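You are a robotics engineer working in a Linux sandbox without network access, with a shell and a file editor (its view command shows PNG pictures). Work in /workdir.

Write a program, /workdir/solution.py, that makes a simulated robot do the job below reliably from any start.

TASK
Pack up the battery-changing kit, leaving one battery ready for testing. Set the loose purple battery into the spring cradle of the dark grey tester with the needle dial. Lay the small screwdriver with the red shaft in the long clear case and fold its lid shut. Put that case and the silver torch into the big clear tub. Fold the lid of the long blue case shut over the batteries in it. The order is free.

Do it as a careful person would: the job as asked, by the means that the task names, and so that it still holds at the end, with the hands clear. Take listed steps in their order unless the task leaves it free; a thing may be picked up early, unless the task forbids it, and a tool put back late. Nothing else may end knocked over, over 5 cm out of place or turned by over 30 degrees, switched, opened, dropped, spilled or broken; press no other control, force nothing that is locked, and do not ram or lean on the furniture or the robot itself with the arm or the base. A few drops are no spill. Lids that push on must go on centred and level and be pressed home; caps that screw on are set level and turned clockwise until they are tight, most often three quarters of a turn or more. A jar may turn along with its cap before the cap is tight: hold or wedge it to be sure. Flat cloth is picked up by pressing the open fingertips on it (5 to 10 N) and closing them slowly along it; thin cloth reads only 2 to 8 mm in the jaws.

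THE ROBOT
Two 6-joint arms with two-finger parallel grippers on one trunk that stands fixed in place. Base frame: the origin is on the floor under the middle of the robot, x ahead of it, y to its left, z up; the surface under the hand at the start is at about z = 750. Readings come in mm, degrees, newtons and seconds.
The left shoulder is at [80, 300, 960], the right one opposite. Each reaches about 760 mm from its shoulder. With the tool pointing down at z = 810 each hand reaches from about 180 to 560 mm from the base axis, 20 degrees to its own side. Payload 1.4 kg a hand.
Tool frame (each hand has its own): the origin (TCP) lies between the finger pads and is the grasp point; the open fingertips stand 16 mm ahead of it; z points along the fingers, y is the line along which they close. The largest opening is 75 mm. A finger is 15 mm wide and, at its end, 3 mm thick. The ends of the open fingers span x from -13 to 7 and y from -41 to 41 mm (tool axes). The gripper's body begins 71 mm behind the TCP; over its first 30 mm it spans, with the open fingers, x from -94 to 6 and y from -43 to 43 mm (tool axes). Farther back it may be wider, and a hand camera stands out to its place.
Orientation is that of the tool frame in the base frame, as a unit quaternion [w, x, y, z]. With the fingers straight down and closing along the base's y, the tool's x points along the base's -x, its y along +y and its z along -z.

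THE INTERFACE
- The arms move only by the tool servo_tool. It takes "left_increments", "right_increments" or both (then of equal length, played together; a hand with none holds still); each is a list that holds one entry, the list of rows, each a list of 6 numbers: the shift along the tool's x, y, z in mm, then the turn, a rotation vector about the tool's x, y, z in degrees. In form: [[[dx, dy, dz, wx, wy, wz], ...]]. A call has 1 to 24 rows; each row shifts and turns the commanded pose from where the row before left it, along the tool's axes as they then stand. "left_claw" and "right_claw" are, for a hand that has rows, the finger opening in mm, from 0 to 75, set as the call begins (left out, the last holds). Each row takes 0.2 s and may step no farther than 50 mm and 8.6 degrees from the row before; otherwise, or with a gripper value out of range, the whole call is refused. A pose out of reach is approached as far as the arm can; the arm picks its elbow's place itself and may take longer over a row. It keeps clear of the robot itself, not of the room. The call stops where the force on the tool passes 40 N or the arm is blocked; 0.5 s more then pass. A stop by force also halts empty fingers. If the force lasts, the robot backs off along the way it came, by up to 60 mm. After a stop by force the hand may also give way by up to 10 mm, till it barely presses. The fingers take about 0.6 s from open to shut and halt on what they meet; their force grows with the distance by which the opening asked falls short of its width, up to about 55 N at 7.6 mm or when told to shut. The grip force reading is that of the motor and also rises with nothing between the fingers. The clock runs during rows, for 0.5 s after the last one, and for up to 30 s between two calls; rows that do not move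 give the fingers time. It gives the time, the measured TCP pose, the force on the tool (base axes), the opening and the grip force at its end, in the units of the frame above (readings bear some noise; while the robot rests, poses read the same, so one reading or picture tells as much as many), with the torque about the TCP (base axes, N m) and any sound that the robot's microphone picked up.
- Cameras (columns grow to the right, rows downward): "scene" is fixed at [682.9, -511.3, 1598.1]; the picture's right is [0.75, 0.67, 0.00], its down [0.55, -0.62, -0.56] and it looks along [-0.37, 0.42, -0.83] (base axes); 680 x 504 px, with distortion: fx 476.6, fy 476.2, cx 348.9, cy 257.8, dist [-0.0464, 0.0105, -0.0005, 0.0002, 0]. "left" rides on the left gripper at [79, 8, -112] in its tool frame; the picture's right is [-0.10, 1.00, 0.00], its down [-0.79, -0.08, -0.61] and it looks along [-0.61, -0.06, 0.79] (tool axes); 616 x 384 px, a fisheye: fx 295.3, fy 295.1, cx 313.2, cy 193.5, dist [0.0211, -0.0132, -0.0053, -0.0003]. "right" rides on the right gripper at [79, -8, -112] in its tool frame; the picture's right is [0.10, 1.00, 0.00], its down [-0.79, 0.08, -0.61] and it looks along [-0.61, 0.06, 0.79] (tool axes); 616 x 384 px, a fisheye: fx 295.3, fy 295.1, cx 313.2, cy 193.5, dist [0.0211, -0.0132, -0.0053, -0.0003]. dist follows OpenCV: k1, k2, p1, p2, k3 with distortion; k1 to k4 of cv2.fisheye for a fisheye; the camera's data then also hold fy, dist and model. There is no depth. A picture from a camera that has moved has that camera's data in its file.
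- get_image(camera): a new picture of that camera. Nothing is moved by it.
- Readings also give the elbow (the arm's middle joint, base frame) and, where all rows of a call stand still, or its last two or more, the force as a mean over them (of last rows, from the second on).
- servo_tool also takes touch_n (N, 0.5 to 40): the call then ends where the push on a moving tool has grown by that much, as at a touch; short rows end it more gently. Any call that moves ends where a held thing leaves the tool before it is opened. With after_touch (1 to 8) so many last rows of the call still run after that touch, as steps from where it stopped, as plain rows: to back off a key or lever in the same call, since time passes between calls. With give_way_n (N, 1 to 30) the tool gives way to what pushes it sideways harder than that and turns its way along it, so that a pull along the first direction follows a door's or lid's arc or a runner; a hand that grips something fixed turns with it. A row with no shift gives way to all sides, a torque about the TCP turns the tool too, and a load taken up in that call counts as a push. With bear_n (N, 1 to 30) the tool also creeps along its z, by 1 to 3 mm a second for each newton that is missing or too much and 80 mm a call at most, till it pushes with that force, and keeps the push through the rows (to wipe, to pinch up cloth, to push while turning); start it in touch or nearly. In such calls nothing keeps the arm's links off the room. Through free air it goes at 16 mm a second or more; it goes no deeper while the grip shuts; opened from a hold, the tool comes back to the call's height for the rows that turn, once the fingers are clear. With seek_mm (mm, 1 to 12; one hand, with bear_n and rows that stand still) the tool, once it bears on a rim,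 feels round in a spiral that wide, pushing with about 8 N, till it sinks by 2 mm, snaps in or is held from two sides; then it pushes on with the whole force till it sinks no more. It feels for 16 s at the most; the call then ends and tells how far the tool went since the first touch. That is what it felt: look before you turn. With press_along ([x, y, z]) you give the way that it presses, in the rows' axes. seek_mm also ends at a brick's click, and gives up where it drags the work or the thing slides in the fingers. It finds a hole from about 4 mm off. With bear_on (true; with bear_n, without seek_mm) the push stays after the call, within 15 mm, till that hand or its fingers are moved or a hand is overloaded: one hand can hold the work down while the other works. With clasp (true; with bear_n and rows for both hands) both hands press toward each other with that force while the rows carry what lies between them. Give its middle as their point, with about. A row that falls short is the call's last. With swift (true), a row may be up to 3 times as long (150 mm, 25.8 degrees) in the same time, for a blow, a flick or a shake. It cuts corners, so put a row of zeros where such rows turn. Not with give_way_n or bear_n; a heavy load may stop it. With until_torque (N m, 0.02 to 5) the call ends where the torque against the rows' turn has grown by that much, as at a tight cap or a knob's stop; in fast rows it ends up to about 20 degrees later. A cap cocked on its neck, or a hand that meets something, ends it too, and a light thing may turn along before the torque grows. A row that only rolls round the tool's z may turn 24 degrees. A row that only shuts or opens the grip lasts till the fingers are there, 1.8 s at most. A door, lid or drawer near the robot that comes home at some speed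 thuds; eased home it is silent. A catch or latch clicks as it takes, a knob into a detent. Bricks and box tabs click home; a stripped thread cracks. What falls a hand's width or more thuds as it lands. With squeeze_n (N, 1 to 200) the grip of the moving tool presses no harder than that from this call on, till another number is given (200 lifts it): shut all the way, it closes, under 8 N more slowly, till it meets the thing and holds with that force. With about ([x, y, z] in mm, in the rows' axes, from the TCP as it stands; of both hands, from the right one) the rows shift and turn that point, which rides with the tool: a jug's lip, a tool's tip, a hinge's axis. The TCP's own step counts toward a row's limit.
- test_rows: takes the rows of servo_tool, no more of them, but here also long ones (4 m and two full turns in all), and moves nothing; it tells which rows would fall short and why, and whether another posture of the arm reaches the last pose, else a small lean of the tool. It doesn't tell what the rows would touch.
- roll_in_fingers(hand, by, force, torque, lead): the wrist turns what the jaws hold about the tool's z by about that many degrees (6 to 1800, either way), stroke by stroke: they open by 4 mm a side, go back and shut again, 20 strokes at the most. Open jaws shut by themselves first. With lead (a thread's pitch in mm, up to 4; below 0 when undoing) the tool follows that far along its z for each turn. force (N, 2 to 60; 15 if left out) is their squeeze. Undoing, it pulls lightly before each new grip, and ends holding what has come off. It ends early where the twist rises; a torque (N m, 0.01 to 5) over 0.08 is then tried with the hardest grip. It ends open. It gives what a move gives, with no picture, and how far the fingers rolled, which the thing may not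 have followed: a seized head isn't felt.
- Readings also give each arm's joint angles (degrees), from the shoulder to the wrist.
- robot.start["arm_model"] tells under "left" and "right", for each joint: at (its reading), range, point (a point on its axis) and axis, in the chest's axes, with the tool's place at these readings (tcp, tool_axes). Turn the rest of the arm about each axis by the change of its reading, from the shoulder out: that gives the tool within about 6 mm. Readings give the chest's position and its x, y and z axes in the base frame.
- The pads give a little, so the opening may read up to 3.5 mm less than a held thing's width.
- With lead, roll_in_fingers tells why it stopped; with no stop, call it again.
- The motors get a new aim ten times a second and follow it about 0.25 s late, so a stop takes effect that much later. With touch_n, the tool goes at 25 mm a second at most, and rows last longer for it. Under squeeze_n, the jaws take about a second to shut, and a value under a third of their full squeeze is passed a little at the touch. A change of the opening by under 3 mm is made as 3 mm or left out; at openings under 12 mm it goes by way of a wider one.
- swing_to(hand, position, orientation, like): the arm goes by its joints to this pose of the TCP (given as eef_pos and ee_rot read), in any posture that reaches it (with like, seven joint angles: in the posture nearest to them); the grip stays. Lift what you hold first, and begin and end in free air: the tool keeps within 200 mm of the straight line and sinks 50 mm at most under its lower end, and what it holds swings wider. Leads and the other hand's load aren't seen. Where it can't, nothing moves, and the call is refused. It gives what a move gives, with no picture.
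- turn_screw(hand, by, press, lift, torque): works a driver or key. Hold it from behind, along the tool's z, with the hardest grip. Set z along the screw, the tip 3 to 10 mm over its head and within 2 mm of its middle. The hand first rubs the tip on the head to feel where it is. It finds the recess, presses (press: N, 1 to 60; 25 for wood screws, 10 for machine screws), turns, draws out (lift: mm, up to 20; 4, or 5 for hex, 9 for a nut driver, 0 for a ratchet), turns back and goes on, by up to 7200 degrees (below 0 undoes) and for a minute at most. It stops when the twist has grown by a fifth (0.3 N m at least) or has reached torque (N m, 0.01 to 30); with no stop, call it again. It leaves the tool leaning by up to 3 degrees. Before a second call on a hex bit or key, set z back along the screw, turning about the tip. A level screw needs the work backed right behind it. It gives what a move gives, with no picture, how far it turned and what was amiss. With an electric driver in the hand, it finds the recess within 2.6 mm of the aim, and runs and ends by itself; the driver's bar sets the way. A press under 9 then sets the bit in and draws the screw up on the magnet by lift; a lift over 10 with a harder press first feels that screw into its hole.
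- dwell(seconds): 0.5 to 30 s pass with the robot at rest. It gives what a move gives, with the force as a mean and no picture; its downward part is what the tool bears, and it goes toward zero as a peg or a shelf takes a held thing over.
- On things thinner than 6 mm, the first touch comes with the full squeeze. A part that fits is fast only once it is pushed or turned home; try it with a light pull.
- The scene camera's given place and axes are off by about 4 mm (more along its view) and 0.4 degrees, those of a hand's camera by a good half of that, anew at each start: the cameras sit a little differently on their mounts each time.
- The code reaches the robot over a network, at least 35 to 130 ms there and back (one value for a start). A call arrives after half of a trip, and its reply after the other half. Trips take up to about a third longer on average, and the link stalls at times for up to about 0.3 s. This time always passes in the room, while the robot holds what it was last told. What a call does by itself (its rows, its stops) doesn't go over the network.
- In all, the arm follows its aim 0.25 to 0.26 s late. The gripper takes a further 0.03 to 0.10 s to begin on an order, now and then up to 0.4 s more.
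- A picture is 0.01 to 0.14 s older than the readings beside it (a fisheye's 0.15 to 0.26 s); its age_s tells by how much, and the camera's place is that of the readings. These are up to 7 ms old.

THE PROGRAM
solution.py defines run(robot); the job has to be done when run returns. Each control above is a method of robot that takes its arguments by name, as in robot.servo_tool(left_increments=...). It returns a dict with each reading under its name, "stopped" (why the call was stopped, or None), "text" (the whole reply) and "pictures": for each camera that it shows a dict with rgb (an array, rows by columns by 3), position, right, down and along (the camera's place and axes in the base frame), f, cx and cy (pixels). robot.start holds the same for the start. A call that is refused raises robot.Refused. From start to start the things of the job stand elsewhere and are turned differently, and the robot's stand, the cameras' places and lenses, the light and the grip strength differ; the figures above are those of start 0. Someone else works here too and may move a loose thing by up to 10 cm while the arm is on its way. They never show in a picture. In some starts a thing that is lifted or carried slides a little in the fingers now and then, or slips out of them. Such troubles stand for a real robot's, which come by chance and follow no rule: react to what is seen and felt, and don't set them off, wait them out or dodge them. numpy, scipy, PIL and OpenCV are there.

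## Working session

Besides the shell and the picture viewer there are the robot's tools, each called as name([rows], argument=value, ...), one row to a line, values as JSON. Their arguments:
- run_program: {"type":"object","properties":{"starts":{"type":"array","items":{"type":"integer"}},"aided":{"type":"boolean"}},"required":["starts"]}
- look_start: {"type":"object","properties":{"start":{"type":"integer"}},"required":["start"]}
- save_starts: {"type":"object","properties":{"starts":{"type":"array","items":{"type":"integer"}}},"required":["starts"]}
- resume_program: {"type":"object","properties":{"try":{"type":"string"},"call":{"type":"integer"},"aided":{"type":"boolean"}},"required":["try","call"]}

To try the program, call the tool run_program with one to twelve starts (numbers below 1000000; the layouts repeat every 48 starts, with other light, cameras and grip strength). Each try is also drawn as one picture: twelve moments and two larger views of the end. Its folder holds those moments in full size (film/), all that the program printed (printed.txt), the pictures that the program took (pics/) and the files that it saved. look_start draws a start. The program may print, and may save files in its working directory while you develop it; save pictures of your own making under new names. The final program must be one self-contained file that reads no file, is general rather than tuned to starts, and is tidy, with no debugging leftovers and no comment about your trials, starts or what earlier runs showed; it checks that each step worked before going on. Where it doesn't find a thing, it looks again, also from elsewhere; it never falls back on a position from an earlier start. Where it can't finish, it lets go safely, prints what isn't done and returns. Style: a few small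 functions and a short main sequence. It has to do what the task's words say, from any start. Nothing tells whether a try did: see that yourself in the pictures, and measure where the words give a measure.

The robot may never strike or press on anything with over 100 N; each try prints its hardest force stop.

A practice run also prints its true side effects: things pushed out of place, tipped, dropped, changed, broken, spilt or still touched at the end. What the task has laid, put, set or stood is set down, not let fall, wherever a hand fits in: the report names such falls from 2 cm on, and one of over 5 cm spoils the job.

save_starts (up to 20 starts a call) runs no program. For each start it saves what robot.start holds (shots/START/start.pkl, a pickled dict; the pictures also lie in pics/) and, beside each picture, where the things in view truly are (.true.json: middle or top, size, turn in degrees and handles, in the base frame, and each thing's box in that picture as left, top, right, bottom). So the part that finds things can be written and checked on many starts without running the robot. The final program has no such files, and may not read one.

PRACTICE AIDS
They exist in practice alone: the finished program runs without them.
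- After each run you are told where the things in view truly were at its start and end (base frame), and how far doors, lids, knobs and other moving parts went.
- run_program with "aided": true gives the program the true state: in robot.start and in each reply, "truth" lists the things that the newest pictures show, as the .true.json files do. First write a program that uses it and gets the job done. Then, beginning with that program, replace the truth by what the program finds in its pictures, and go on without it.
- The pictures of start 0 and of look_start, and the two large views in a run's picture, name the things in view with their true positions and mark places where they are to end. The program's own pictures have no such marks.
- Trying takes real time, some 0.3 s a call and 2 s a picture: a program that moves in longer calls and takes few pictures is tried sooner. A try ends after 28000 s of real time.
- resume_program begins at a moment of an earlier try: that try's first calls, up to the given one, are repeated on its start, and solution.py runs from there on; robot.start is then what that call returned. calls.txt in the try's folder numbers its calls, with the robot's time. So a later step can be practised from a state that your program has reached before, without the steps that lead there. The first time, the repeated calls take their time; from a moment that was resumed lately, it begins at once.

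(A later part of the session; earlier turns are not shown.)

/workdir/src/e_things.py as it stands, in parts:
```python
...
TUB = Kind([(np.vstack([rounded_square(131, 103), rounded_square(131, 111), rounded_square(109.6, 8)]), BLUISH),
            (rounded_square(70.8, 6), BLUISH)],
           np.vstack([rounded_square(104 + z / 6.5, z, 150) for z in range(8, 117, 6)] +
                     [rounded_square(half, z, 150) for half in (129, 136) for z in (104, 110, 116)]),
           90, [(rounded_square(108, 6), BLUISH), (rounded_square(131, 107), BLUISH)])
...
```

run_program(starts=[5,4,14,9,17,22], aided=true)

```text
start 5: the program ran to its end; ended at 39 s after 25 calls; force stops 0; side effects: none; picture: runs/017_start5/film.png
truly, at the start (base frame, mm): doubtful battery middle [556.0, 414.0, 757.0], turned 77.0 degrees; tester cradle top [654.0, 301.0, 760.0], turned -90.0 degrees; small screwdriver middle [340.0, 357.0, 757.0], turned 75.0 degrees; clear case top [492.0, 329.0, 754.0], turned -175.0 degrees; clear case lid middle [496.0, 286.0, 804.0], turned to 95.0 degrees (shut 0.0, open 95.0); clear case middle [492.0, 329.0, 759.0], turned -175.0 degrees; clear plastic tub middle [612.0, 75.0, 808.0], turned 86.0 degrees; torch middle [329.0, 44.0, 772.0], turned 72.0 degrees; blue case lid middle [533.0, -186.0, 808.0], turned to 90.0 degrees (shut 0.0, open 95.0); blue case middle [490.0, -186.0, 760.0], turned -90.0 degrees; new battery middle [470.0, -120.0, 761.0], turned -88.0 degrees; new battery middle [486.0, -122.0, 761.0], turned -91.0 degrees; new battery middle [503.0, -128.0, 761.0], turned 94.0 degrees; notebook middle [680.0, -430.0, 756.0], turned -6.0 degrees
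truly, at the end (base frame, mm): doubtful battery middle [556.0, 414.0, 757.0], turned 77.0 degrees; tester cradle top [654.0, 301.0, 760.0], turned -90.0 degrees; small screwdriver middle [340.0, 357.0, 757.0], turned 75.0 degrees; clear case top [492.0, 329.0, 754.0], turned -175.0 degrees; clear case lid middle [496.0, 286.0, 804.0], turned to 95.0 degrees (shut 0.0, open 95.0); clear case middle [492.0, 329.0, 759.0], turned -175.0 degrees; clear plastic tub middle [612.0, 75.0, 808.0], turned 86.0 degrees; torch middle [329.0, 44.0, 772.0], turned 72.0 degrees; blue case lid middle [533.0, -186.0, 808.0], turned to 90.0 degrees (shut 0.0, open 95.0); yellow duster middle [573.0, -692.0, 751.0], its own corners [[463.0, -599.0, 751.0], [478.0, -796.0, 752.0], [676.0, -781.0, 752.0], [661.0, -585.0, 752.0]], 100% lying open
truly, parts that move: clear case lid turns from 0 (shut) to 95 (open) degrees: 95 at the start, 95 to 95 on the way, 95 at the end; blue case lid turns from 0 (shut) to 95 (open) degrees: 90 at the start, 90 to 90 on the way, 90 at the end; tester cradle spring slides from 0 (shut) to 6 (open) mm: -0 at the start, -0 to -0 on the way, -0 at the end; test button slides from 0 (shut) to 3 (open) mm: -0 at the start, -0 to -0 on the way, -0 at the end; reverse button slides from 0 (shut) to 2 (open) mm: -0 at the start, -0 to -0 on the way, -0 at the end; forward button slides from 0 (shut) to 2 (open) mm: -0 at the start, -0 to -0 on the way, -0 at the end
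load_battery: neither hand can take the battery to its place
load_battery: neither hand can take the battery to its place
load_battery: neither hand can take the battery to its place

start 4: the program ran to its end; ended at 59 s after 32 calls; force stops 0; side effects: none; picture: runs/017_start4/film.png
truly, at the start (base frame, mm): doubtful battery middle [709.0, 162.0, 757.0], turned 178.0 degrees; tester cradle top [654.0, -13.0, 760.0], turned -90.0 degrees; small screwdriver middle [401.0, -96.0, 757.0], turned 129.0 degrees; clear case top [431.0, 119.0, 754.0], turned -68.0 degrees; clear case lid middle [471.0, 135.0, 804.0], turned to 95.0 degrees (shut 0.0, open 95.0); clear case middle [431.0, 119.0, 759.0], turned -68.0 degrees; clear plastic tub middle [642.0, -234.0, 808.0], turned 0.0 degrees; torch middle [410.0, -276.0, 772.0], turned 98.0 degrees; blue case lid middle [533.0, -500.0, 808.0], turned to 90.0 degrees (shut 0.0, open 95.0); new battery middle [470.0, -434.0, 761.0], turned -88.0 degrees; new battery middle [486.0, -436.0, 761.0], turned -91.0 degrees; new battery middle [503.0, -442.0, 761.0], turned 94.0 degrees; blue case middle [490.0, -500.0, 760.0], turned -90.0 degrees; remote control middle [662.0, 540.0, 763.0], turned -86.0 degrees; notebook middle [680.0, -530.0, 756.0], turned -6.0 degrees; plush bee middle [767.0, 417.0, 778.0]
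truly, at the end (base frame, mm): doubtful battery middle [709.0, 162.0, 757.0], turned 178.0 degrees; tester cradle top [654.0, -13.0, 760.0], turned -90.0 degrees; small screwdriver middle [401.0, -96.0, 757.0], turned 129.0 degrees; clear case lid middle [471.0, 135.0, 804.0], turned to 95.0 degrees (shut 0.0, open 95.0); clear case middle [431.0, 119.0, 759.0], turned -68.0 degrees; clear plastic tub middle [642.0, -234.0, 808.0], turned 0.0 degrees; torch middle [410.0, -276.0, 772.0], turned 98.0 degrees; blue case lid middle [533.0, -500.0, 808.0], turned to 90.0 degrees (shut 0.0, open 95.0); tester cradle spring middle [654.0, 12.0, 767.0], slid to -0.0 (shut 0.0, open 6.0); tester needle middle [706.0, 1.0, 774.0], turned to -50.0 degrees (shut -50.0, open 50.0); test button middle [678.0, -10.0, 773.0], slid to -0.0 (shut 0.0, open 3.0); battery tester middle [690.0, -10.0, 764.0], turned -90.0 degrees; plush bee middle [767.0, 417.0, 778.0]; blue case middle [490.0, -500.0, 760.0], turned -90.0 degrees; new battery middle [470.0, -434.0, 761.0], turned -88.0 degrees; new battery middle [486.0, -436.0, 761.0], turned -91.0 degrees
truly, parts that move: clear case lid turns from 0 (shut) to 95 (open) degrees: 95 at the start, 95 to 95 on the way, 95 at the end; blue case lid turns from 0 (shut) to 95 (open) degrees: 90 at the start, 90 to 90 on the way, 90 at the end; forward button slides from 0 (shut) to 2 (open) mm: -0 at the start, -0 to -0 on the way, -0 at the end; test button slides from 0 (shut) to 3 (open) mm: -0 at the start, -0 to -0 on the way, -0 at the end; reverse button slides from 0 (shut) to 2 (open) mm: -0 at the start, -0 to -0 on the way, -0 at the end; tester cradle spring slides from 0 (shut) to 6 (open) mm: -0 at the start, -0 to -0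 on the way, -0 at the end; tester needle turns from -50 (shut) to 50 (open) degrees: -50 at the start, -50 to -50 on the way, -50 at the end
load_battery: the screwdriver has been moved
load_battery: the battery has been moved
load_battery: neither hand can take the battery to its place

start 14: the program ran to its end; ended at 115 s after 75 calls; force stops 0; side effects: none; picture: runs/017_start14/film.png
truly, at the start (base frame, mm): doubtful battery middle [577.0, 233.0, 757.0], turned -52.0 degrees; tester cradle top [604.0, 62.0, 760.0], turned -90.0 degrees; small screwdriver middle [302.0, 11.0, 757.0], turned -124.0 degrees; clear case top [446.0, 125.0, 754.0], turned -116.0 degrees; clear case lid middle [485.0, 106.0, 804.0], turned to 95.0 degrees (shut 0.0, open 95.0); clear case middle [446.0, 125.0, 759.0], turned -116.0 degrees; clear plastic tub middle [549.0, -145.0, 808.0], turned -179.0 degrees; torch middle [304.0, -280.0, 772.0], turned 73.0 degrees; blue case lid middle [483.0, -425.0, 808.0], turned to 90.0 degrees (shut 0.0, open 95.0); new battery middle [420.0, -359.0, 761.0], turned -88.0 degrees; new battery middle [436.0, -361.0, 761.0], turned -91.0 degrees; new battery middle [453.0, -367.0, 761.0], turned 94.0 degrees; blue case middle [440.0, -425.0, 760.0], turned -90.0 degrees; notebook middle [630.0, -480.0, 756.0], turned -6.0 degrees; test button middle [628.0, 65.0, 773.0], slid to -0.0 (shut 0.0, open 3.0); battery tester middle [640.0, 65.0, 764.0], turned -90.0 degrees
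truly, at the end (base frame, mm): doubtful battery middle [606.0, 59.0, 767.0], turned -89.0 degrees; tester cradle top [604.0, 59.0, 760.0], turned -89.0 degrees; small screwdriver middle [302.0, 11.0, 757.0], turned -124.0 degrees; clear case top [446.0, 125.0, 754.0], turned -116.0 degrees; clear case lid middle [485.0, 106.0, 804.0], turned to 95.0 degrees (shut 0.0, open 95.0); clear case middle [446.0, 125.0, 759.0], turned -116.0 degrees; clear plastic tub middle [549.0, -145.0, 808.0], turned -179.0 degrees; torch middle [304.0, -280.0, 772.0], turned 73.0 degrees; blue case lid middle [483.0, -425.0, 808.0], turned to 90.0 degrees (shut 0.0, open 95.0); test button middle [628.0, 62.0, 773.0], slid to -0.0 (shut 0.0, open 3.0); battery tester middle [640.0, 63.0, 764.0], turned -89.0 degrees; blue case middle [440.0, -425.0, 760.0], turned -90.0 degrees; new battery middle [420.0, -359.0, 761.0], turned -88.0 degrees; new battery middle [436.0, -361.0, 761.0], turned -91.0 degrees; new battery middle [453.0, -367.0, 761.0], turned 94.0 degrees; yellow duster middle [523.0, -742.0, 751.0], its own corners [[413.0, -649.0, 751.0], [428.0, -846.0, 752.0], [626.0, -831.0, 752.0], [611.0, -635.0, 752.0]], 100% lying open
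truly, parts that move: clear case lid turns from 0 (shut) to 95 (open) degrees: 95 at the start, 95 to 95 on the way, 95 at the end; blue case lid turns from 0 (shut) to 95 (open) degrees: 90 at the start, 90 to 90 on the way, 90 at the end; test button slides from 0 (shut) to 3 (open) mm: -0 at the start, -0 to -0 on the way, -0 at the end; reverse button slides from 0 (shut) to 2 (open) mm: -0 at the start, -0 to -0 on the way, -0 at the end; forward button slides from 0 (shut) to 2 (open) mm: -0 at the start, -0 to -0 on the way, -0 at the end; tester cradle spring slides from 0 (shut) to 6 (open) mm: -0 at the start, -0 to 2.9 on the way, 2.7 at the end; tester needle turns from -50 (shut) to 50 (open) degrees: -50 at the start, -50 to -50 on the way, -50 at the end; pink case lid turns from 0 (shut) to 95 (open) degrees: -0 at the start, -0 to -0 on the way, -0 at the end
load_battery: the left arm stopped: stopped in row 3 (left hand): the held thing left the tool; the commanded pose is now the measured one

start 9: the program ran to its end; ended at 99 s after 58 calls; force stops 0; side effects: none; picture: runs/017_start9/film.png
truly, at the start (base frame, mm): doubtful battery middle [515.0, 384.0, 757.0], turned 61.0 degrees; tester cradle top [554.0, 292.0, 760.0], turned -90.0 degrees; small screwdriver middle [240.0, 350.0, 757.0], turned 68.0 degrees; clear case top [368.0, 351.0, 754.0], turned 79.0 degrees; clear case lid middle [326.0, 360.0, 804.0], turned to 95.0 degrees (shut 0.0, open 95.0); clear case middle [368.0, 351.0, 759.0], turned 79.0 degrees; clear plastic tub middle [516.0, 71.0, 808.0], turned 176.0 degrees; torch middle [212.0, 110.0, 772.0], turned -89.0 degrees; blue case lid middle [433.0, -195.0, 808.0], turned to 90.0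 degrees (shut 0.0, open 95.0); blue case middle [390.0, -195.0, 760.0], turned -90.0 degrees; new battery middle [403.0, -137.0, 761.0], turned 94.0 degrees; new battery middle [386.0, -131.0, 761.0], turned -91.0 degrees; new battery middle [370.0, -129.0, 761.0], turned -88.0 degrees; notebook middle [580.0, -430.0, 756.0], turned -6.0 degrees; remote control middle [562.0, 640.0, 763.0], turned -86.0 degrees; yellow duster middle [473.0, -692.0, 751.0], its own corners [[363.0, -599.0, 751.0], [378.0, -796.0, 752.0], [576.0, -781.0, 752.0], [561.0, -585.0, 752.0]], 100% lying open
truly, at the end (base frame, mm): doubtful battery middle [563.0, 288.0, 772.0], turned -98.0 degrees; tester cradle top [559.0, 289.0, 760.0], turned -89.0 degrees; small screwdriver middle [240.0, 350.0, 757.0], turned 68.0 degrees; clear case top [368.0, 351.0, 754.0], turned 79.0 degrees; clear case lid middle [326.0, 360.0, 804.0], turned to 95.0 degrees (shut 0.0, open 95.0); clear case middle [368.0, 351.0, 759.0], turned 79.0 degrees; clear plastic tub middle [516.0, 71.0, 808.0], turned 176.0 degrees; torch middle [212.0, 110.0, 772.0], turned -89.0 degrees; blue case lid middle [433.0, -195.0, 808.0], turned to 90.0 degrees (shut 0.0, open 95.0); test button middle [583.0, 292.0, 773.0], slid to -0.0 (shut 0.0, open 3.0); tester cradle spring middle [559.0, 313.0, 767.0], slid to -0.0 (shut 0.0, open 6.0); battery tester middle [595.0, 292.0, 764.0], turned -89.0 degrees; plush bee middle [667.0, 517.0, 778.0]; yellow duster middle [473.0, -692.0, 751.0], its own corners [[363.0, -599.0, 751.0], [378.0, -796.0, 752.0], [576.0, -781.0, 752.0], [561.0, -585.0, 752.0]], 100% lying open; remote control middle [562.0, 640.0, 763.0], turned -86.0 degrees; pink case lid middle [886.0,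 104.0, 777.0], turned to -0.0 degrees (shut 0.0, open 95.0)
truly, parts that move: clear case lid turns from 0 (shut) to 95 (open) degrees: 95 at the start, 95 to 95 on the way, 95 at the end; blue case lid turns from 0 (shut) to 95 (open) degrees: 90 at the start, 90 to 90 on the way, 90 at the end; tester cradle spring slides from 0 (shut) to 6 (open) mm: -0 at the start, -0 to 0.5 on the way, -0 at the end; test button slides from 0 (shut) to 3 (open) mm: -0 at the start, -0 to -0 on the way, -0 at the end; reverse button slides from 0 (shut) to 2 (open) mm: -0 at the start, -0 to -0 on the way, -0 at the end; tester needle turns from -50 (shut) to 50 (open) degrees: -50 at the start, -50 to -50 on the way, -50 at the end; pink case lid turns from 0 (shut) to 95 (open) degrees: -0 at the start, -0 to -0 on the way, -0 at the end
load_battery: the battery does not sit in the cradle
load_battery: neither hand can take the battery to its place
load_battery: neither hand can take the battery to its place

start 17: the program ran to its end; ended at 39 s after 25 calls; force stops 0; side effects: none; picture: runs/017_start17/film.png
truly, at the start (base frame, mm): doubtful battery middle [554.0, 182.0, 757.0], turned 18.0 degrees; tester cradle top [604.0, 68.0, 760.0], turned -90.0 degrees; small screwdriver middle [297.0, 208.0, 757.0], turned 97.0 degrees; clear case top [457.0, 89.0, 754.0], turned -170.0 degrees; clear case lid middle [465.0, 47.0, 804.0], turned to 95.0 degrees (shut 0.0, open 95.0); clear case middle [457.0, 89.0, 759.0], turned -170.0 degrees; clear plastic tub middle [480.0, -149.0, 808.0], turned -90.0 degrees; torch middle [275.0, -297.0, 772.0], turned 78.0 degrees; blue case lid middle [483.0, -419.0, 808.0], turned to 90.0 degrees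 (shut 0.0, open 95.0); new battery middle [420.0, -353.0, 761.0], turned -88.0 degrees; new battery middle [436.0, -355.0, 761.0], turned -91.0 degrees; new battery middle [453.0, -361.0, 761.0], turned 94.0 degrees; blue case middle [440.0, -419.0, 760.0], turned -90.0 degrees; notebook middle [630.0, -480.0, 756.0], turned -6.0 degrees; test button middle [628.0, 71.0, 773.0], slid to -0.0 (shut 0.0, open 3.0); battery tester middle [640.0, 71.0, 764.0], turned -90.0 degrees
truly, at the end (base frame, mm): doubtful battery middle [554.0, 182.0, 757.0], turned 18.0 degrees; tester cradle top [604.0, 68.0, 760.0], turned -90.0 degrees; small screwdriver middle [297.0, 208.0, 757.0], turned 97.0 degrees; clear case top [457.0, 89.0, 754.0], turned -170.0 degrees; clear case lid middle [465.0, 47.0, 804.0], turned to 95.0 degrees (shut 0.0, open 95.0); clear case middle [457.0, 89.0, 759.0], turned -170.0 degrees; clear plastic tub middle [480.0, -149.0, 808.0], turned -90.0 degrees; torch middle [275.0, -297.0, 772.0], turned 78.0 degrees; blue case lid middle [483.0, -419.0, 808.0], turned to 90.0 degrees (shut 0.0, open 95.0); blue case middle [440.0, -419.0, 760.0], turned -90.0 degrees; new battery middle [420.0, -353.0, 761.0], turned -88.0 degrees; new battery middle [436.0, -355.0, 761.0], turned -91.0 degrees; new battery middle [453.0, -361.0, 761.0], turned 94.0 degrees; yellow duster middle [523.0, -742.0, 751.0], its own corners [[413.0, -649.0, 751.0], [428.0, -846.0, 752.0], [626.0, -831.0, 752.0], [611.0, -635.0, 752.0]], 100% lying open
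truly, parts that move: clear case lid turns from 0 (shut) to 95 (open) degrees: 95 at the start, 95 to 95 on the way, 95 at the end; blue case lid turns from 0 (shut) to 95 (open) degrees: 90 at the start, 90 to 90 on the way, 90 at the end; test button slides from 0 (shut) to 3 (open) mm: -0 at the start, -0 to -0 on the way, -0 at the end; reverse button slides from 0 (shut) to 2 (open) mm: -0 at the start, -0 to -0 on the way, -0 at the end; forward button slides from 0 (shut) to 2 (open) mm: -0 at the start, -0 to -0 on the way, -0 at the end
load_battery: neither hand can take the battery to its place
load_battery: neither hand can take the battery to its place
load_battery: neither hand can take the battery to its place

start 22: the program ran to its end; ended at 167 s after 109 calls; force stops 0; side effects: tester was pushed out of place; doubtful cell is still touched; picture: runs/017_start22/film.png
truly, at the start (base frame, mm): doubtful battery middle [523.0, 213.0, 757.0], turned 121.0 degrees; tester cradle top [604.0, 17.0, 760.0], turned -90.0 degrees; small screwdriver middle [298.0, 64.0, 757.0], turned -87.0 degrees; clear case top [406.0, 51.0, 754.0], turned 112.0 degrees; clear case lid middle [366.0, 35.0, 804.0], turned to 95.0 degrees (shut 0.0, open 95.0); clear case middle [406.0, 51.0, 759.0], turned 112.0 degrees; clear plastic tub middle [510.0, -213.0, 808.0], turned 90.0 degrees; torch middle [322.0, -212.0, 772.0], turned -96.0 degrees; blue case lid middle [483.0, -470.0, 808.0], turned to 90.0 degrees (shut 0.0, open 95.0); new battery middle [420.0, -404.0, 761.0], turned -88.0 degrees; new battery middle [436.0, -406.0, 761.0], turned -91.0 degrees; new battery middle [453.0, -412.0, 761.0], turned 94.0 degrees; blue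 case middle [440.0, -470.0, 760.0], turned -90.0 degrees; notebook middle [630.0, -480.0, 756.0], turned -6.0 degrees; plush bee middle [717.0, 467.0, 778.0]; test button middle [628.0, 20.0, 773.0], slid to -0.0 (shut 0.0, open 3.0)
truly, at the end (base frame, mm): doubtful battery middle [522.0, 29.0, 772.0], turned -102.0 degrees; tester cradle top [517.0, 30.0, 760.0], turned -94.0 degrees; small screwdriver middle [298.0, 64.0, 757.0], turned -87.0 degrees; clear case top [406.0, 51.0, 754.0], turned 112.0 degrees; clear case lid middle [366.0, 35.0, 804.0], turned to 95.0 degrees (shut 0.0, open 95.0); clear case middle [406.0, 51.0, 759.0], turned 112.0 degrees; clear plastic tub middle [510.0, -213.0, 808.0], turned 90.0 degrees; torch middle [322.0, -212.0, 772.0], turned -96.0 degrees; blue case lid middle [483.0, -470.0, 808.0], turned to 90.0 degrees (shut 0.0, open 95.0); test button middle [541.0, 31.0, 773.0], slid to -0.0 (shut 0.0, open 3.0); tester cradle spring middle [519.0, 54.0, 767.0], slid to 0.0 (shut 0.0, open 6.0); battery tester middle [553.0, 30.0, 764.0], turned -94.0 degrees; tester needle middle [570.0, 39.0, 774.0], turned to -50.0 degrees (shut -50.0, open 50.0); blue case middle [440.0, -470.0, 760.0], turned -90.0 degrees; new battery middle [420.0, -404.0, 761.0], turned -88.0 degrees; new battery middle [436.0, -406.0, 761.0], turned -91.0 degrees
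truly, parts that move: clear case lid turns from 0 (shut) to 95 (open) degrees: 95 at the start, 95 to 95 on the way, 95 at the end; blue case lid turns from 0 (shut) to 95 (open) degrees: 90 at the start, 90 to 90 on the way, 90 at the end; test button slides from 0 (shut) to 3 (open) mm: -0 at the start, -0 to -0 on the way, -0 at the end; reverse button slides from 0 (shut) to 2 (open) mm: -0 at the start, -0 to -0 on the way, -0 at the end; forward button slides from 0 (shut) to 2 (open) mm: -0 at the start, -0 to -0 on the way, -0 at the end; tester cradle spring slides from 0 (shut) to 6 (open) mm: -0 at the start, -0 to 2.5 on the way, 0 at the end; tester needle turns from -50 (shut) to 50 (open) degrees: -50 at the start, -50 to -50 on the way, -50 at the end
load_battery: the battery does not sit in the cradle
load_battery: the tester has been moved
load_battery: the battery slipped out of the fingers
```

```bash
cd /workdir; cat > bl.sh <<'E'
# battery insertion part of a log
awk '/approach .* tester holding battery/{f=1} /^== stow/{if(f)exit} f{print}' runs/$1/log.txt | sed -n "${2:-1},${3:-999}p" | grep -v -E "scene|TUB|look [0-9]" | sed -E -e 's/ \| battery test>[^|]*//; s/\.0\b//g; s/ +/ /g; s/\[ /[/g; s/ lag \[[^]]*\]//; s/ own \[[^]]*\]//; s/ [0-9.]+s$//; s/\. / /g; s/\.\]/]/g; s/ t[0-9.]+ [lr] / /; s/ z \[[^]]*\] F/ F/; s/ yaw (-?[0-9]+) span [0-9]+\/[0-9]+//; s/tester sprin/spr/; s/battery>/B>/; s/tester>/T>/; s/,760,/,/' | cut -c1-${W:-170}
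E
bash bl.sh 017_start14; bash bl.sh 017_start9;  bash bl.sh 017_start22
```

```text
 approach left tester holding battery cost 6.6 goal (591.5 67.9 788.3) x [39.7 87 -29.3] z [41.9 -45.6 -78.5]
 #35 (577.4 81.5 912.8) F [-4.8 2.5 -0.5] gap 12.9 25.9 B>591,79,902,-91/34 | inhand [-1.9 5.8 -5 ]
 search ['TESTER'] (597.1 58.7 750) yaw -90.9 agree 0.99 moved [-0.4 0 -0.1]
 #38 (578.3 82.3 813.8) F [-1.4 0.7 1.9] gap 12.9 25.7 B>592,81,803,-91/34 | inhand [-3 5.5 -5.4]
 search ['TESTER'] (597.2 58.8 750) yaw -90.9 agree 0.88 moved [0.1 0.1 -0 ]
 #40 (576.8 83.2 812.3) F [6.4 -4.6 -1.7] gap 12.9 26.8 B>590,81,801,-91/34 | inhand [-2 5 -5.3]
 settled [-1.1 0.6 -1.1 -0 0 -0.1]
 #41 (589 68.9 793.9) F [-8.2 4.5 2.9] gap 12.9 25.7 B>603,68,784,-91/34 | inhand [-3.7 6.3 -4.9]
 #42 (591 67.2 794.6) F [-5 3.1 0.9] gap 12.9 26.3 B>605,66,784,-91/34 | inhand [-3.3 5.9 -5.5]
 settled [-0.3 -0.9 -0.7 0 0.1 -0.2]
 #43 (589.1 68.9 787.4) F [-4.1 1.6 2.3] gap 12.9 25.7 B>603,67,778,-91/33 | inhand [-2.9 6.6 -4.3]
 #44 (589.6 69.6 784.6) F [-6.3 2.1 0.6] gap 12.9 25.6 B>603,68,774,-91/34 | inhand [-2.8 5.5 -5 ]
 #45 (590.8 67.4 788) F [2.1 -1.1 -0.7] gap 12.9 26.2 B>604,66,777,-91/34 | inhand [-3 5.1 -5.2]
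 settled [-0.5 -0.6 -0.3 -0.2 0.3 -0.1]
 #46 (590.6 60 786.7) F [-4.2 2.3 1.3] gap 12.9 25.9 B>604,59,776,-91/34 | T>604,59,-89| inhand [-3.4 5.3 -5.3]
 search ['TESTER'] (596.8 55.7 750) yaw -89.3 agree 0.80 moved [-0.4 -3.1 1.6]
 PLATE at 24.5 TRUE [-1 0 9] yaw -2 span 34
 #48 (593.9 60.7 783.9) F [-2.8 0.8 5 ] gap 12.9 26 B>608,56,778,-90/21 | T>606,57,-87| inhand [-2.9 7.7 -2.7]
 #49 (589.3 63.9 775.3) F [-0.7 0.4 5.4] gap 12.9 26.6 B>604,58,771,-88/21 | T>604,58,-88 | spr>2.9| inhand [-1.2 9.3 -1.3]
 pressed [-0 -0 -5] [0.2 1.1 -2.2 -0.3 0.5 1.3]
 #50 (590.3 63.1 778.4) F [-0.1 -0.6 0.9] gap 12.9 26.2 
 #51 (592.7 62.3 781.2) F [-0.5 0.3 0.7] gap 19 0.1 B>606,57,771,-88/20
 LET GO TRUE [-1 1 4] yaw 0 span 20
 #52 (577.1 82.8 910.3) F [1.6 0.8 -2.5] gap 19 0.1 B>604,58,771,-88/20
 #53 (457.8 98.5 904.3) F [4.6 -1.9 0.2] gap 74.9 0.1 
 #54 (460 109.3 907) F [2 -1.8 -0.3] gap 74.9 0.1 
 #56 (575.7 57.2 900.5) F [-7.4 3.8 -2.5] gap 74.9 0.1 
 search ['TESTER'] (597.1 53.9 750) yaw -88.7 agree 0.93 moved [0.4 -1.8 0.6]
 search ['BATTERY'] (598.4 54.5 764.1) yaw -89.4 agree 0.84 moved [2.7 -1.8 -1.5]
 OFF [-2 1.6 2.6] [-2.1 0.9 5.6] TRUE [-1 0 4] yaw 0 span 20
 approach left tester holding None cost 4.6 goal (590 54.6 786.9) x [1.2 -100 -0 ] z [32.6 0.4 -94.6]
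 #58 (578.3 53.4 907.7) F [-5.4 3.6 -1.4] gap 74.9 0 
 search ['SCREWDRIVER'] (443.5 -131.7 750) yaw 90.9 agree 0.56 moved [148 -140.7 -144.6]
 search ['TESTER'] (596.9 53.4 750) yaw -88.7 agree 0.91 moved [-0.3 -0.5 0 ]
 #61 (579.6 52.2 905) F [-6.1 2.6 -0.9] gap 9.9 0.1 
 #62 (579.4 53.3 818.9) F [-0.1 0.3 2.1] gap 9.9 0.2 
 search ['TESTER'] (596.9 53.3 750) yaw -88.3 agree 0.90 moved [0 -0.2 0.4]
 #64 (578.3 54.3 816.2) F [-0.8 1.1 1.7] gap 9.9 0 
 settled [-1 0.6 -0.9 0.1 0 0.1]
 #65 (587.4 47.4 801.2) F [-12.4 5.1 0.1] gap 9.9 0 
 #66 (587.2 48.5 799.3) F [-6.6 3.3 0.7] gap 9.9 0 
 settled [-0.6 -0.7 -1.2 0.1 0 -0.1]
 #67 (591.4 49.7 790.4) F [-6.6 2.9 1.2] gap 9.9 0.1 
 #68 (590.7 53 781.1) F [2.8 -2.1 7.4] gap 11 5 B>605,60,767,-89/18 | T>603,60,-89
 pressed [1.3 0 -7.9] [-0.3 3.7 -5.8 1.2 0.2 -0.7]
 #69 (592.2 52.3 785.7) F [0.3 -0.5 0.2] gap 10.3 1.2 stopped in row 3 (left hand): the held thing left the tool; the commanded pose is now the measured one
!! load_battery: the left arm stopped: stopped in row 3 (left hand): the held thing left the tool; the commanded pose is now the measured one
 #70 (580.1 54.5 908) F [-2.4 0.5 -3.6] gap 9.9 0 
 #71 (580 54.5 906.8) F [-3.6 2.1 -1 ] gap 9.9 0.1 
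 #72 (461.4 106.6 906.5) F [3.6 -1.6 0.7] gap 74.9 0.1 
 #74 (577.6 53.1 904.5) F [-9.6 5.6 -2.4] gap 74.9 0 
 search ['TESTER'] (597.4 54.9 750) yaw -89.8 agree 0.94 moved [0.5 1.7 -1.6]
 search ['BATTERY'] (599.3 55.2 760.5) yaw -89.8 agree 0.86 moved [1 0.7 -0.4]
 OFF [-1.3 1.9 0.3] [-1.3 2 0.6] TRUE [-1 2 0] yaw 0 span 18
end t 115.4 cpu 14.606607179 MB 238
 approach left tester holding battery cost 6.1 goal (545.5 299.6 787.9) x [30.4 94.1 -15.1] z [48.6 -28.9 -82.4]
 #37 (529 308.5 913.3) F [0.5 -0.1 -0.8] gap 13 26.9 B>538,307,903,-90/35 | inhand [-2.1 2 -2.4]
 #38 (528.9 308.8 913.4) F [2.3 0.5 -0.7] gap 13 26 inhand [-1.9 2 -2.5]
 search ['TORCH'] (195.6 103.2 750) yaw -90.2 agree 0.30 moved [-13.7 -6.7 -2.1]
 search ['TESTER'] (551.4 291.3 750) yaw -90.5 agree 0.99 moved [-0.1 0.3 -0.4]
 #41 (528.9 308.3 813.1) F [0.2 0 1.1] gap 13 26.5 B>537,306,803,-90/34 | inhand [-1.5 1.6 -1.6]
 search ['TESTER'] (551.5 291.7 750) yaw -90.7 agree 0.92 moved [0.1 0.3 -0.3]
 settled [-1 -1.1 -1.3 -0.2 0.3 0.3]
 #43 (543.3 299 792.7) F [-4.2 0.8 2.1] gap 13 26.2 B>551,296,782,-91/35 | inhand [-0.7 1.1 -1.7]
 #44 (547.1 299.4 795.3) F [-1 -0.2 0.1] gap 13 26.4 B>555,296,785,-91/35 | inhand [-0.4 1.5 -1.4]
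 #45 (545.2 300.3 793.6) F [2.3 0.2 -0.5] gap 13 26.2 B>553,298,783,-91/34 | inhand [-1.4 1.1 -1.8]
 settled [-0.5 0 -1.3 0.1 0.1 -0 ]
 #46 (544.1 300.4 786.9) F [-0.7 -0.7 2.3] gap 13 26.4 B>552,298,777,-90/35 | inhand [-1.4 1.6 -1.3]
 settled [-1.6 0.1 -1 -0.1 0.2 0.4]
 #47 (544.3 292.7 784.7) F [-3 0.8 0.6] gap 13 26.5 B>552,290,774,-91/35 | T>553,290,-89 | inhand [-0.9 1 -1.7]
 search ['TESTER'] (550.9 290.4 750) yaw -90.4 agree 0.74 moved [-0.6 -1.3 0.3]
 PLATE at 25.2 TRUE [-1 -1 7] yaw -2 span 35
 #49 (551.8 296.4 787.3) F [-5.2 -0.4 5 ] gap 13 26.9 B>560,289,780,-91/22 | T>559,288,-89| inhand [0.3 2 -0.6]
 #50 (551.7 299.8 785) F [0.4 0 7.7] gap 13 26.1 B>561,290,779,-89/20 | spr>0.5 | inhand [3 3.6 -0.2]
 pressed [-0 -0 -5] [8.2 3.5 7.7 0.9 -1.9 0.9]
 #51 (553.4 299.1 787) F [-0.5 -0.9 0.6] gap 13 26.5 spr>-0
 #52 (553.3 299.1 786.9) F [-0.3 -0.4 0.1] gap 19.2 0.1 B>563,288,772,-98/31
 LET GO TRUE [0.1 4 5 ] yaw -9 span 31
 #53 (526.3 307.7 910.9) F [-5.2 0.2 -3.2] gap 19.2 0.1 
 #54 (409.3 290.3 911.6) F [-3 0.5 0.8] gap 74.7 0.1 
 #55 (410.5 291.8 904.7) F [1 0 1.3] gap 74.7 0 
 #57 (538 287.6 906) F [-6.3 0 -1.4] gap 74.7 0 
 search ['TESTER'] (556.7 287.1 750) yaw -89.5 agree 0.91 moved [5.8 -3.3 0.9]
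 search ['BATTERY'] (561.6 288.9 765.5) yaw -98 agree 0.91 moved [3.6 -4 -8.4]
 OFF [-0.5 8.4 10.5] [-2.2 1.1 0.2] TRUE [0.1 4 5 ] yaw -9 span 31
!! load_battery: the battery does not sit in the cradle
!! load_battery: neither hand can take the battery to its place
!! load_battery: neither hand can take the battery to its place
end t 98.8 cpu 15.243873834 MB 231
 approach left tester holding battery cost 5.8 goal (598.4 23.5 787.5) x [21.4 97.7 -0.2] z [53.2 -11.9 -83.8]
 #59 (559.9 63.4 910.3) F [-12 7.1 -0.9] gap 12.9 31.7 B>568,63,902,-69/28 | inhand [-0.9 2.9 0.1]
 #60 (580.4 27 910.4) F [-2.7 1.8 -0.2] gap 12.9 31.9 B>587,23,901,-90/35 | inhand [1 1 0.3]
 search ['TESTER'] (603.1 17.3 750) yaw -90.3 agree 0.99 moved [-1.3 1.4 -0.2]
 #63 (580 27 814.1) F [-0.5 -0.6 1.6] gap 12.9 31.9 B>587,23,805,-91/34 | inhand [0.9 1.5 0.2]
 search ['TESTER'] (603.2 17.6 750) yaw -90.5 agree 0.99 moved [0.1 0.3 -0.3]
 #65 (578.6 28.7 809.9) F [3.4 -3.7 -1.2] gap 12.9 31.3 B>585,24,799,-91/34 | inhand [2.1 0.3 -0.7]
 #66 (580 30.7 811.9) F [-2.3 0.2 -1.7] gap 12.9 31.6 B>586,27,801,-91/35 | inhand [1.2 -0.2 -0.7]
 #67 (581.6 30.1 814.3) F [6.9 -5.4 -4.4] gap 12.9 31.3 B>588,26,803,-91/35 | inhand [1.7 -0.2 -1.2]
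 settled [1.3 1 -0 -0.1 -0.2 0.1]
 #68 (597 25.1 793) F [-5 3 1.1] gap 12.9 31.9 B>604,21,784,-91/34 | inhand [1 1.6 0.3]
 #69 (598.2 23.6 796.2) F [6.5 -3.3 -1.2] gap 12.9 31.9 B>605,21,786,-91/34 | inhand [-0.2 0.5 -0.9]
 #70 (597.9 25 795.2) F [10 -6.7 -2.3] gap 12.9 31.5 inhand [0.2 0.9 -1 ]
 settled [0.5 -0.2 0.6 -0.1 0.1 -0 ]
 #71 (595.8 28.1 784) F [-2.1 2 1.6] gap 12.9 31.9 B>603,25,775,-90/35 | inhand [0.1 1.7 0.1]
 #72 (597.3 24.9 785.1) F [-8.1 6.1 0.4] gap 12.9 31.9 B>604,21,776,-91/34 | inhand [0.7 1.2 0.3]
 #73 (599.1 23.9 790.6) F [-0.5 1 -0.7] gap 12.9 31.7 B>606,20,781,-90/33 | inhand [1 1.1 -0.2]
 settled [1.7 -1.3 3 -0.3 -0.2 0.2]
 #74 (597.5 18.5 786.9) F [-5.5 4.9 1.5] gap 12.9 31.3 B>605,15,778,-91/35 | inhand [0.4 1.9 -0 ]
 search ['TESTER'] (603 16.3 750) yaw -90.1 agree 0.94 moved [-0.2 -1.3 0.4]
 PLATE at 25.2 TRUE [0 1 11] yaw -2 span 35
 #76 (600.3 19.3 784.5) F [8.3 -5.3 -2.5] gap 12.9 31.9 B>607,12,777,-90/21 | T>604,13,-88 | spr>1.4| inhand [1.3 0.8 0.1]
 #77 (595.4 19.8 777.3) F [-0.3 0.6 6.4] gap 12.9 31.7 B>604,14,772,-89/22 | T>602,14,-89 | spr>2.5| inhand [-0.1 3.8 0.8]
 pressed [-0 -0 -5] [-0.1 -1.3 -0 -1.1 0.2 0.7]
 #78 (597.1 19.5 779.6) F [-3.1 1.2 -0.5] gap 12.9 31.7 
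 #79 (599 19.3 781.8) F [-2.3 0.4 -0.5] gap 19 0.1 spr>1.7
 LET GO TRUE [0 2 6] yaw 0 span 24
 #80 (580.1 28.1 914.8) F [-4.4 2.8 -0.3] gap 19 0 
 #81 (448.9 82.7 911.7) F [4.1 -2.3 -1 ] gap 74.9 0.1 
 #82 (445.7 91.5 906.9) F [3.4 -2.5 0.7] gap 74.9 0.1 
 #84 (559.9 29.7 908.7) F [-7.4 3.8 -1.7] gap 74.9 0.1 
 search ['TESTER'] (601.4 13.8 750) yaw -89.3 agree 0.97 moved [-1.6 -2.4 0.8]
 search ['BATTERY'] (603.8 12.9 766.3) yaw -91 agree 0.86 moved [2.4 -0.8 -1.6]
 OFF [-0.7 3.2 2.9] [-1.2 1.7 9.6] TRUE [0 2 6] yaw 0 span 24
!! load_battery: the battery does not sit in the cradle
 approach left battery holding None cost 21.4 goal (598.1 20.9 786.3) x [20.3 87.1 -44.7] z [45.7 -48.8 -74.3]
 #86 (580.7 37 906.8) F [-2.2 -0.1 0.1] gap 74.9 0 
 #87 (582.7 36.1 907.3) F [5.1 -2.6 0.6] gap 74.9 0.1 
 search ['TORCH'] (316.4 -211.8 750) yaw -97.5 agree 0.39 moved [-5 -0.7 -1 ]
 search ['BATTERY'] (603.7 13 766.3) yaw -90.4 agree 0.90 moved [-0.1 0.1 0.6]
 #90 (582.2 35.6 906.9) F [4.8 -2.1 -0.5] gap 25.1 0 
 #91 (583.4 37.3 809.8) F [0.1 0.7 1.6] gap 25.1 0.1 
 search ['BATTERY'] (603.5 13.3 766.3) yaw -90.8 agree 0.86 moved [-0.2 0.3 -0.5]
 settled [0.5 -0.6 0.3 -0.1 -0.1 0.5]
 #93 (597.8 21.7 786) F [-9.3 4.6 2.9] gap 25.1 0 
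 settled [0.1 0.4 -0.2 -0.2 -0.1 0.3]
 #94 (598.1 21.2 786.5) F [-3.5 2.3 3.1] gap 12.5 29.2 B>608,13,773,-90/24 | T>605,14,-89
 #95 (583.8 35.2 906.8) F [6.9 -3.7 -1.5] gap 12.5 29.6 B>593,27,892,-90/23 | T>513,33,762,-96| spr>-0 | inhand [0.9 0.2 -3.3]
 approach left tester holding battery cost 4.9 goal (592.7 19.5 790.9) x [20.3 97.9 -0.5] z [53.3 -11.5 -83.8]
 #96 (574.1 24.6 914.1) F [-6.1 4.9 -1.5] gap 12.5 28.9 B>585,23,899,-89/37 | T>514,33,-96 | inhand [1.3 1.2 -2.6]
 search ['TESTER'] (513.4 33.5 750) yaw -96 agree 0.83 moved [-87.9 19.7 -6.6]
!! load_battery: the tester has been moved
 approach left tester holding battery cost 3.4 goal (509.1 39.2 792.7) x [22.4 97.3 -5 ] z [29.1 -11.6 -95 ]
 #99 (500.5 43.2 914) F [6 -3 1] gap 12.5 29 B>506,42,896,-96/34 | inhand [1.1 -0.1 -2.9]
 search ['TORCH'] (499.4 -112.5 750) yaw -8.8 agree 0.33 moved [178 98.6 87.7]
 search ['TESTER'] (513.3 33.1 750) yaw -96 agree 0.95 moved [-0.2 -0.4 -0 ]
 #102 (498 43.1 821.3) F [1.5 0 1.8] gap 12.5 29.2 B>504,42,804,-96/34 | inhand [0.8 0.5 -2.4]
 search ['TESTER'] (513.2 33.3 750) yaw -96.3 agree 0.99 moved [-0.1 0.2 -0.3]
 #104 (498.6 43.1 821.6) F [-1.5 0.3 0 ] gap 12.5 28.6 inhand [0.9 -0.2 -2.4]
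 settled [-1 0.3 -1.6 0.4 0.2 -0.5]
 #105 (509.1 39.2 799.2) F [1.1 -1 0.7] gap 12.5 29.8 B>514,38,782,-96/34 | inhand [0.9 -0.4 -1.9]
 settled [0.2 0.2 -0.6 -0.2 0.3 0.2]
 #106 (509.8 39.4 792.5) F [-0.9 0.7 1.2] gap 12.5 28.8 B>515,39,775,-96/35 | inhand [0.2 -0.6 -2.5]
 settled [0.9 0.4 -0.2 -0.1 -0 -0.1]
 #107 (508.7 31.9 791.3) F [-5.1 3.7 0.6] gap 12.5 29 B>515,32,775,-97/33 | T>514,31,-95| inhand [-0.6 0.7 -2 ]
 search ['TESTER'] (513.4 31.2 750) yaw -95.4 agree 0.97 moved [0.2 -2.1 0.9]
 PLATE at 24.3 TRUE [-2.1 0.9 8 ] yaw -2 span 33
 #109 (513.8 31.8 793.7) F [-1.4 -0.5 1.2] gap 0 41.3 stopped in row 5 (left hand): the held thing left the tool; the commanded pose is now the measured one | B>522,29,77
!! load_battery: the battery slipped out of the fingers
end t 166.9 cpu 17.876152535 MB 250
```

```bash
cd /workdir; grep -E "search|!!|approach|>" runs/017_start4/log.txt | cut -c1-150; for s in 5 14 9 17 22; do grep -E "search" runs/017_start$s/log.txt | head -7 | awk '{printf "%s %s; ", $2, $9}'; echo; done
```

```text
   search ['SCREWDRIVER'] (402.7 -98.9 750.0) yaw 129.1 agree 0.92 moved  0.7s
   search ['TORCH'] (413.2 -279.8 750.0) yaw 97.9 agree 0.66 moved  0.8s
   search ['BATTERY'] (710.9 161.1 750.0) yaw 178.1 agree 0.73 moved  0.6s
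   search ['CLEAR_OPEN'] (431.7 118.0 750.0) yaw -67.7 agree 0.76 moved  1.1s
   search ['BLUE_OPEN'] (492.7 -503.0 750.0) yaw -90.0 agree 0.82 moved  1.1s
   search ['TESTER'] (656.2 -14.4 750.0) yaw -90.1 agree 0.91 moved  1.0s
   search ['TUB'] (641.1 -235.7 750.0) yaw 1.5 agree 0.71 moved  0.3s
 approach left battery holding None cost 6.2 goal (703.6 166.0 769.1) x [-75.4 -31.  -57.9] z [ 65.6 -39.4 -64.4]
   search ['SCREWDRIVER'] (416.9 57.8 750.0) yaw -68.4 agree 0.60 moved [ 14.1 156.8 162.5] 0.2s
!! load_battery: the screwdriver has been moved
 approach left battery holding None cost 2.8 goal (703.6 164.5 768.6) x [-75.  -20.4 -62.9] z [ 66.  -27.6 -69.8]
   search ['TORCH'] (540.0 -468.9 750.0) yaw -105.6 agree 0.19 moved [ 126.9 -189.1  156.4] 0.2s
   search ['BATTERY'] (725.1 161.6 750.0) yaw -3.0 agree 0.59 moved [ 14.3   0.5 178.9] 0.1s
!! load_battery: the battery has been moved
!! load_battery: neither hand can take the battery to its place
['SCREWDRIVER'] 0.95; ['TORCH'] 0.66; ['BATTERY'] 0.82; ['CLEAR_OPEN'] 0.82; ['BLUE_OPEN'] 0.82; ['TESTER'] 0.92; ['TUB'] 0.75; 
['SCREWDRIVER'] 0.96; ['TORCH'] 0.78; ['BATTERY'] 0.84; ['CLEAR_OPEN'] 0.73; ['BLUE_OPEN'] 0.76; ['TESTER'] 0.94; ['TUB'] 0.67; 
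['SCREWDRIVER'] 0.96; ['TORCH'] 0.68; ['BATTERY'] 0.83; ['CLEAR_OPEN'] 0.90; ['BLUE_OPEN'] 0.75; ['TESTER'] 0.89; ['TUB'] 0.66; 
['SCREWDRIVER'] 0.97; ['TORCH'] 0.75; ['BATTERY'] 0.88; ['CLEAR_OPEN'] 0.78; ['BLUE_OPEN'] 0.76; ['TESTER'] 0.92; ['TUB'] 0.63; 
['SCREWDRIVER'] 0.96; ['TORCH'] 0.65; ['BATTERY'] 0.85; ['CLEAR_OPEN'] 0.79; ['BLUE_OPEN'] 0.81; ['TESTER'] 0.95; ['TUB'] 0.69; 
```

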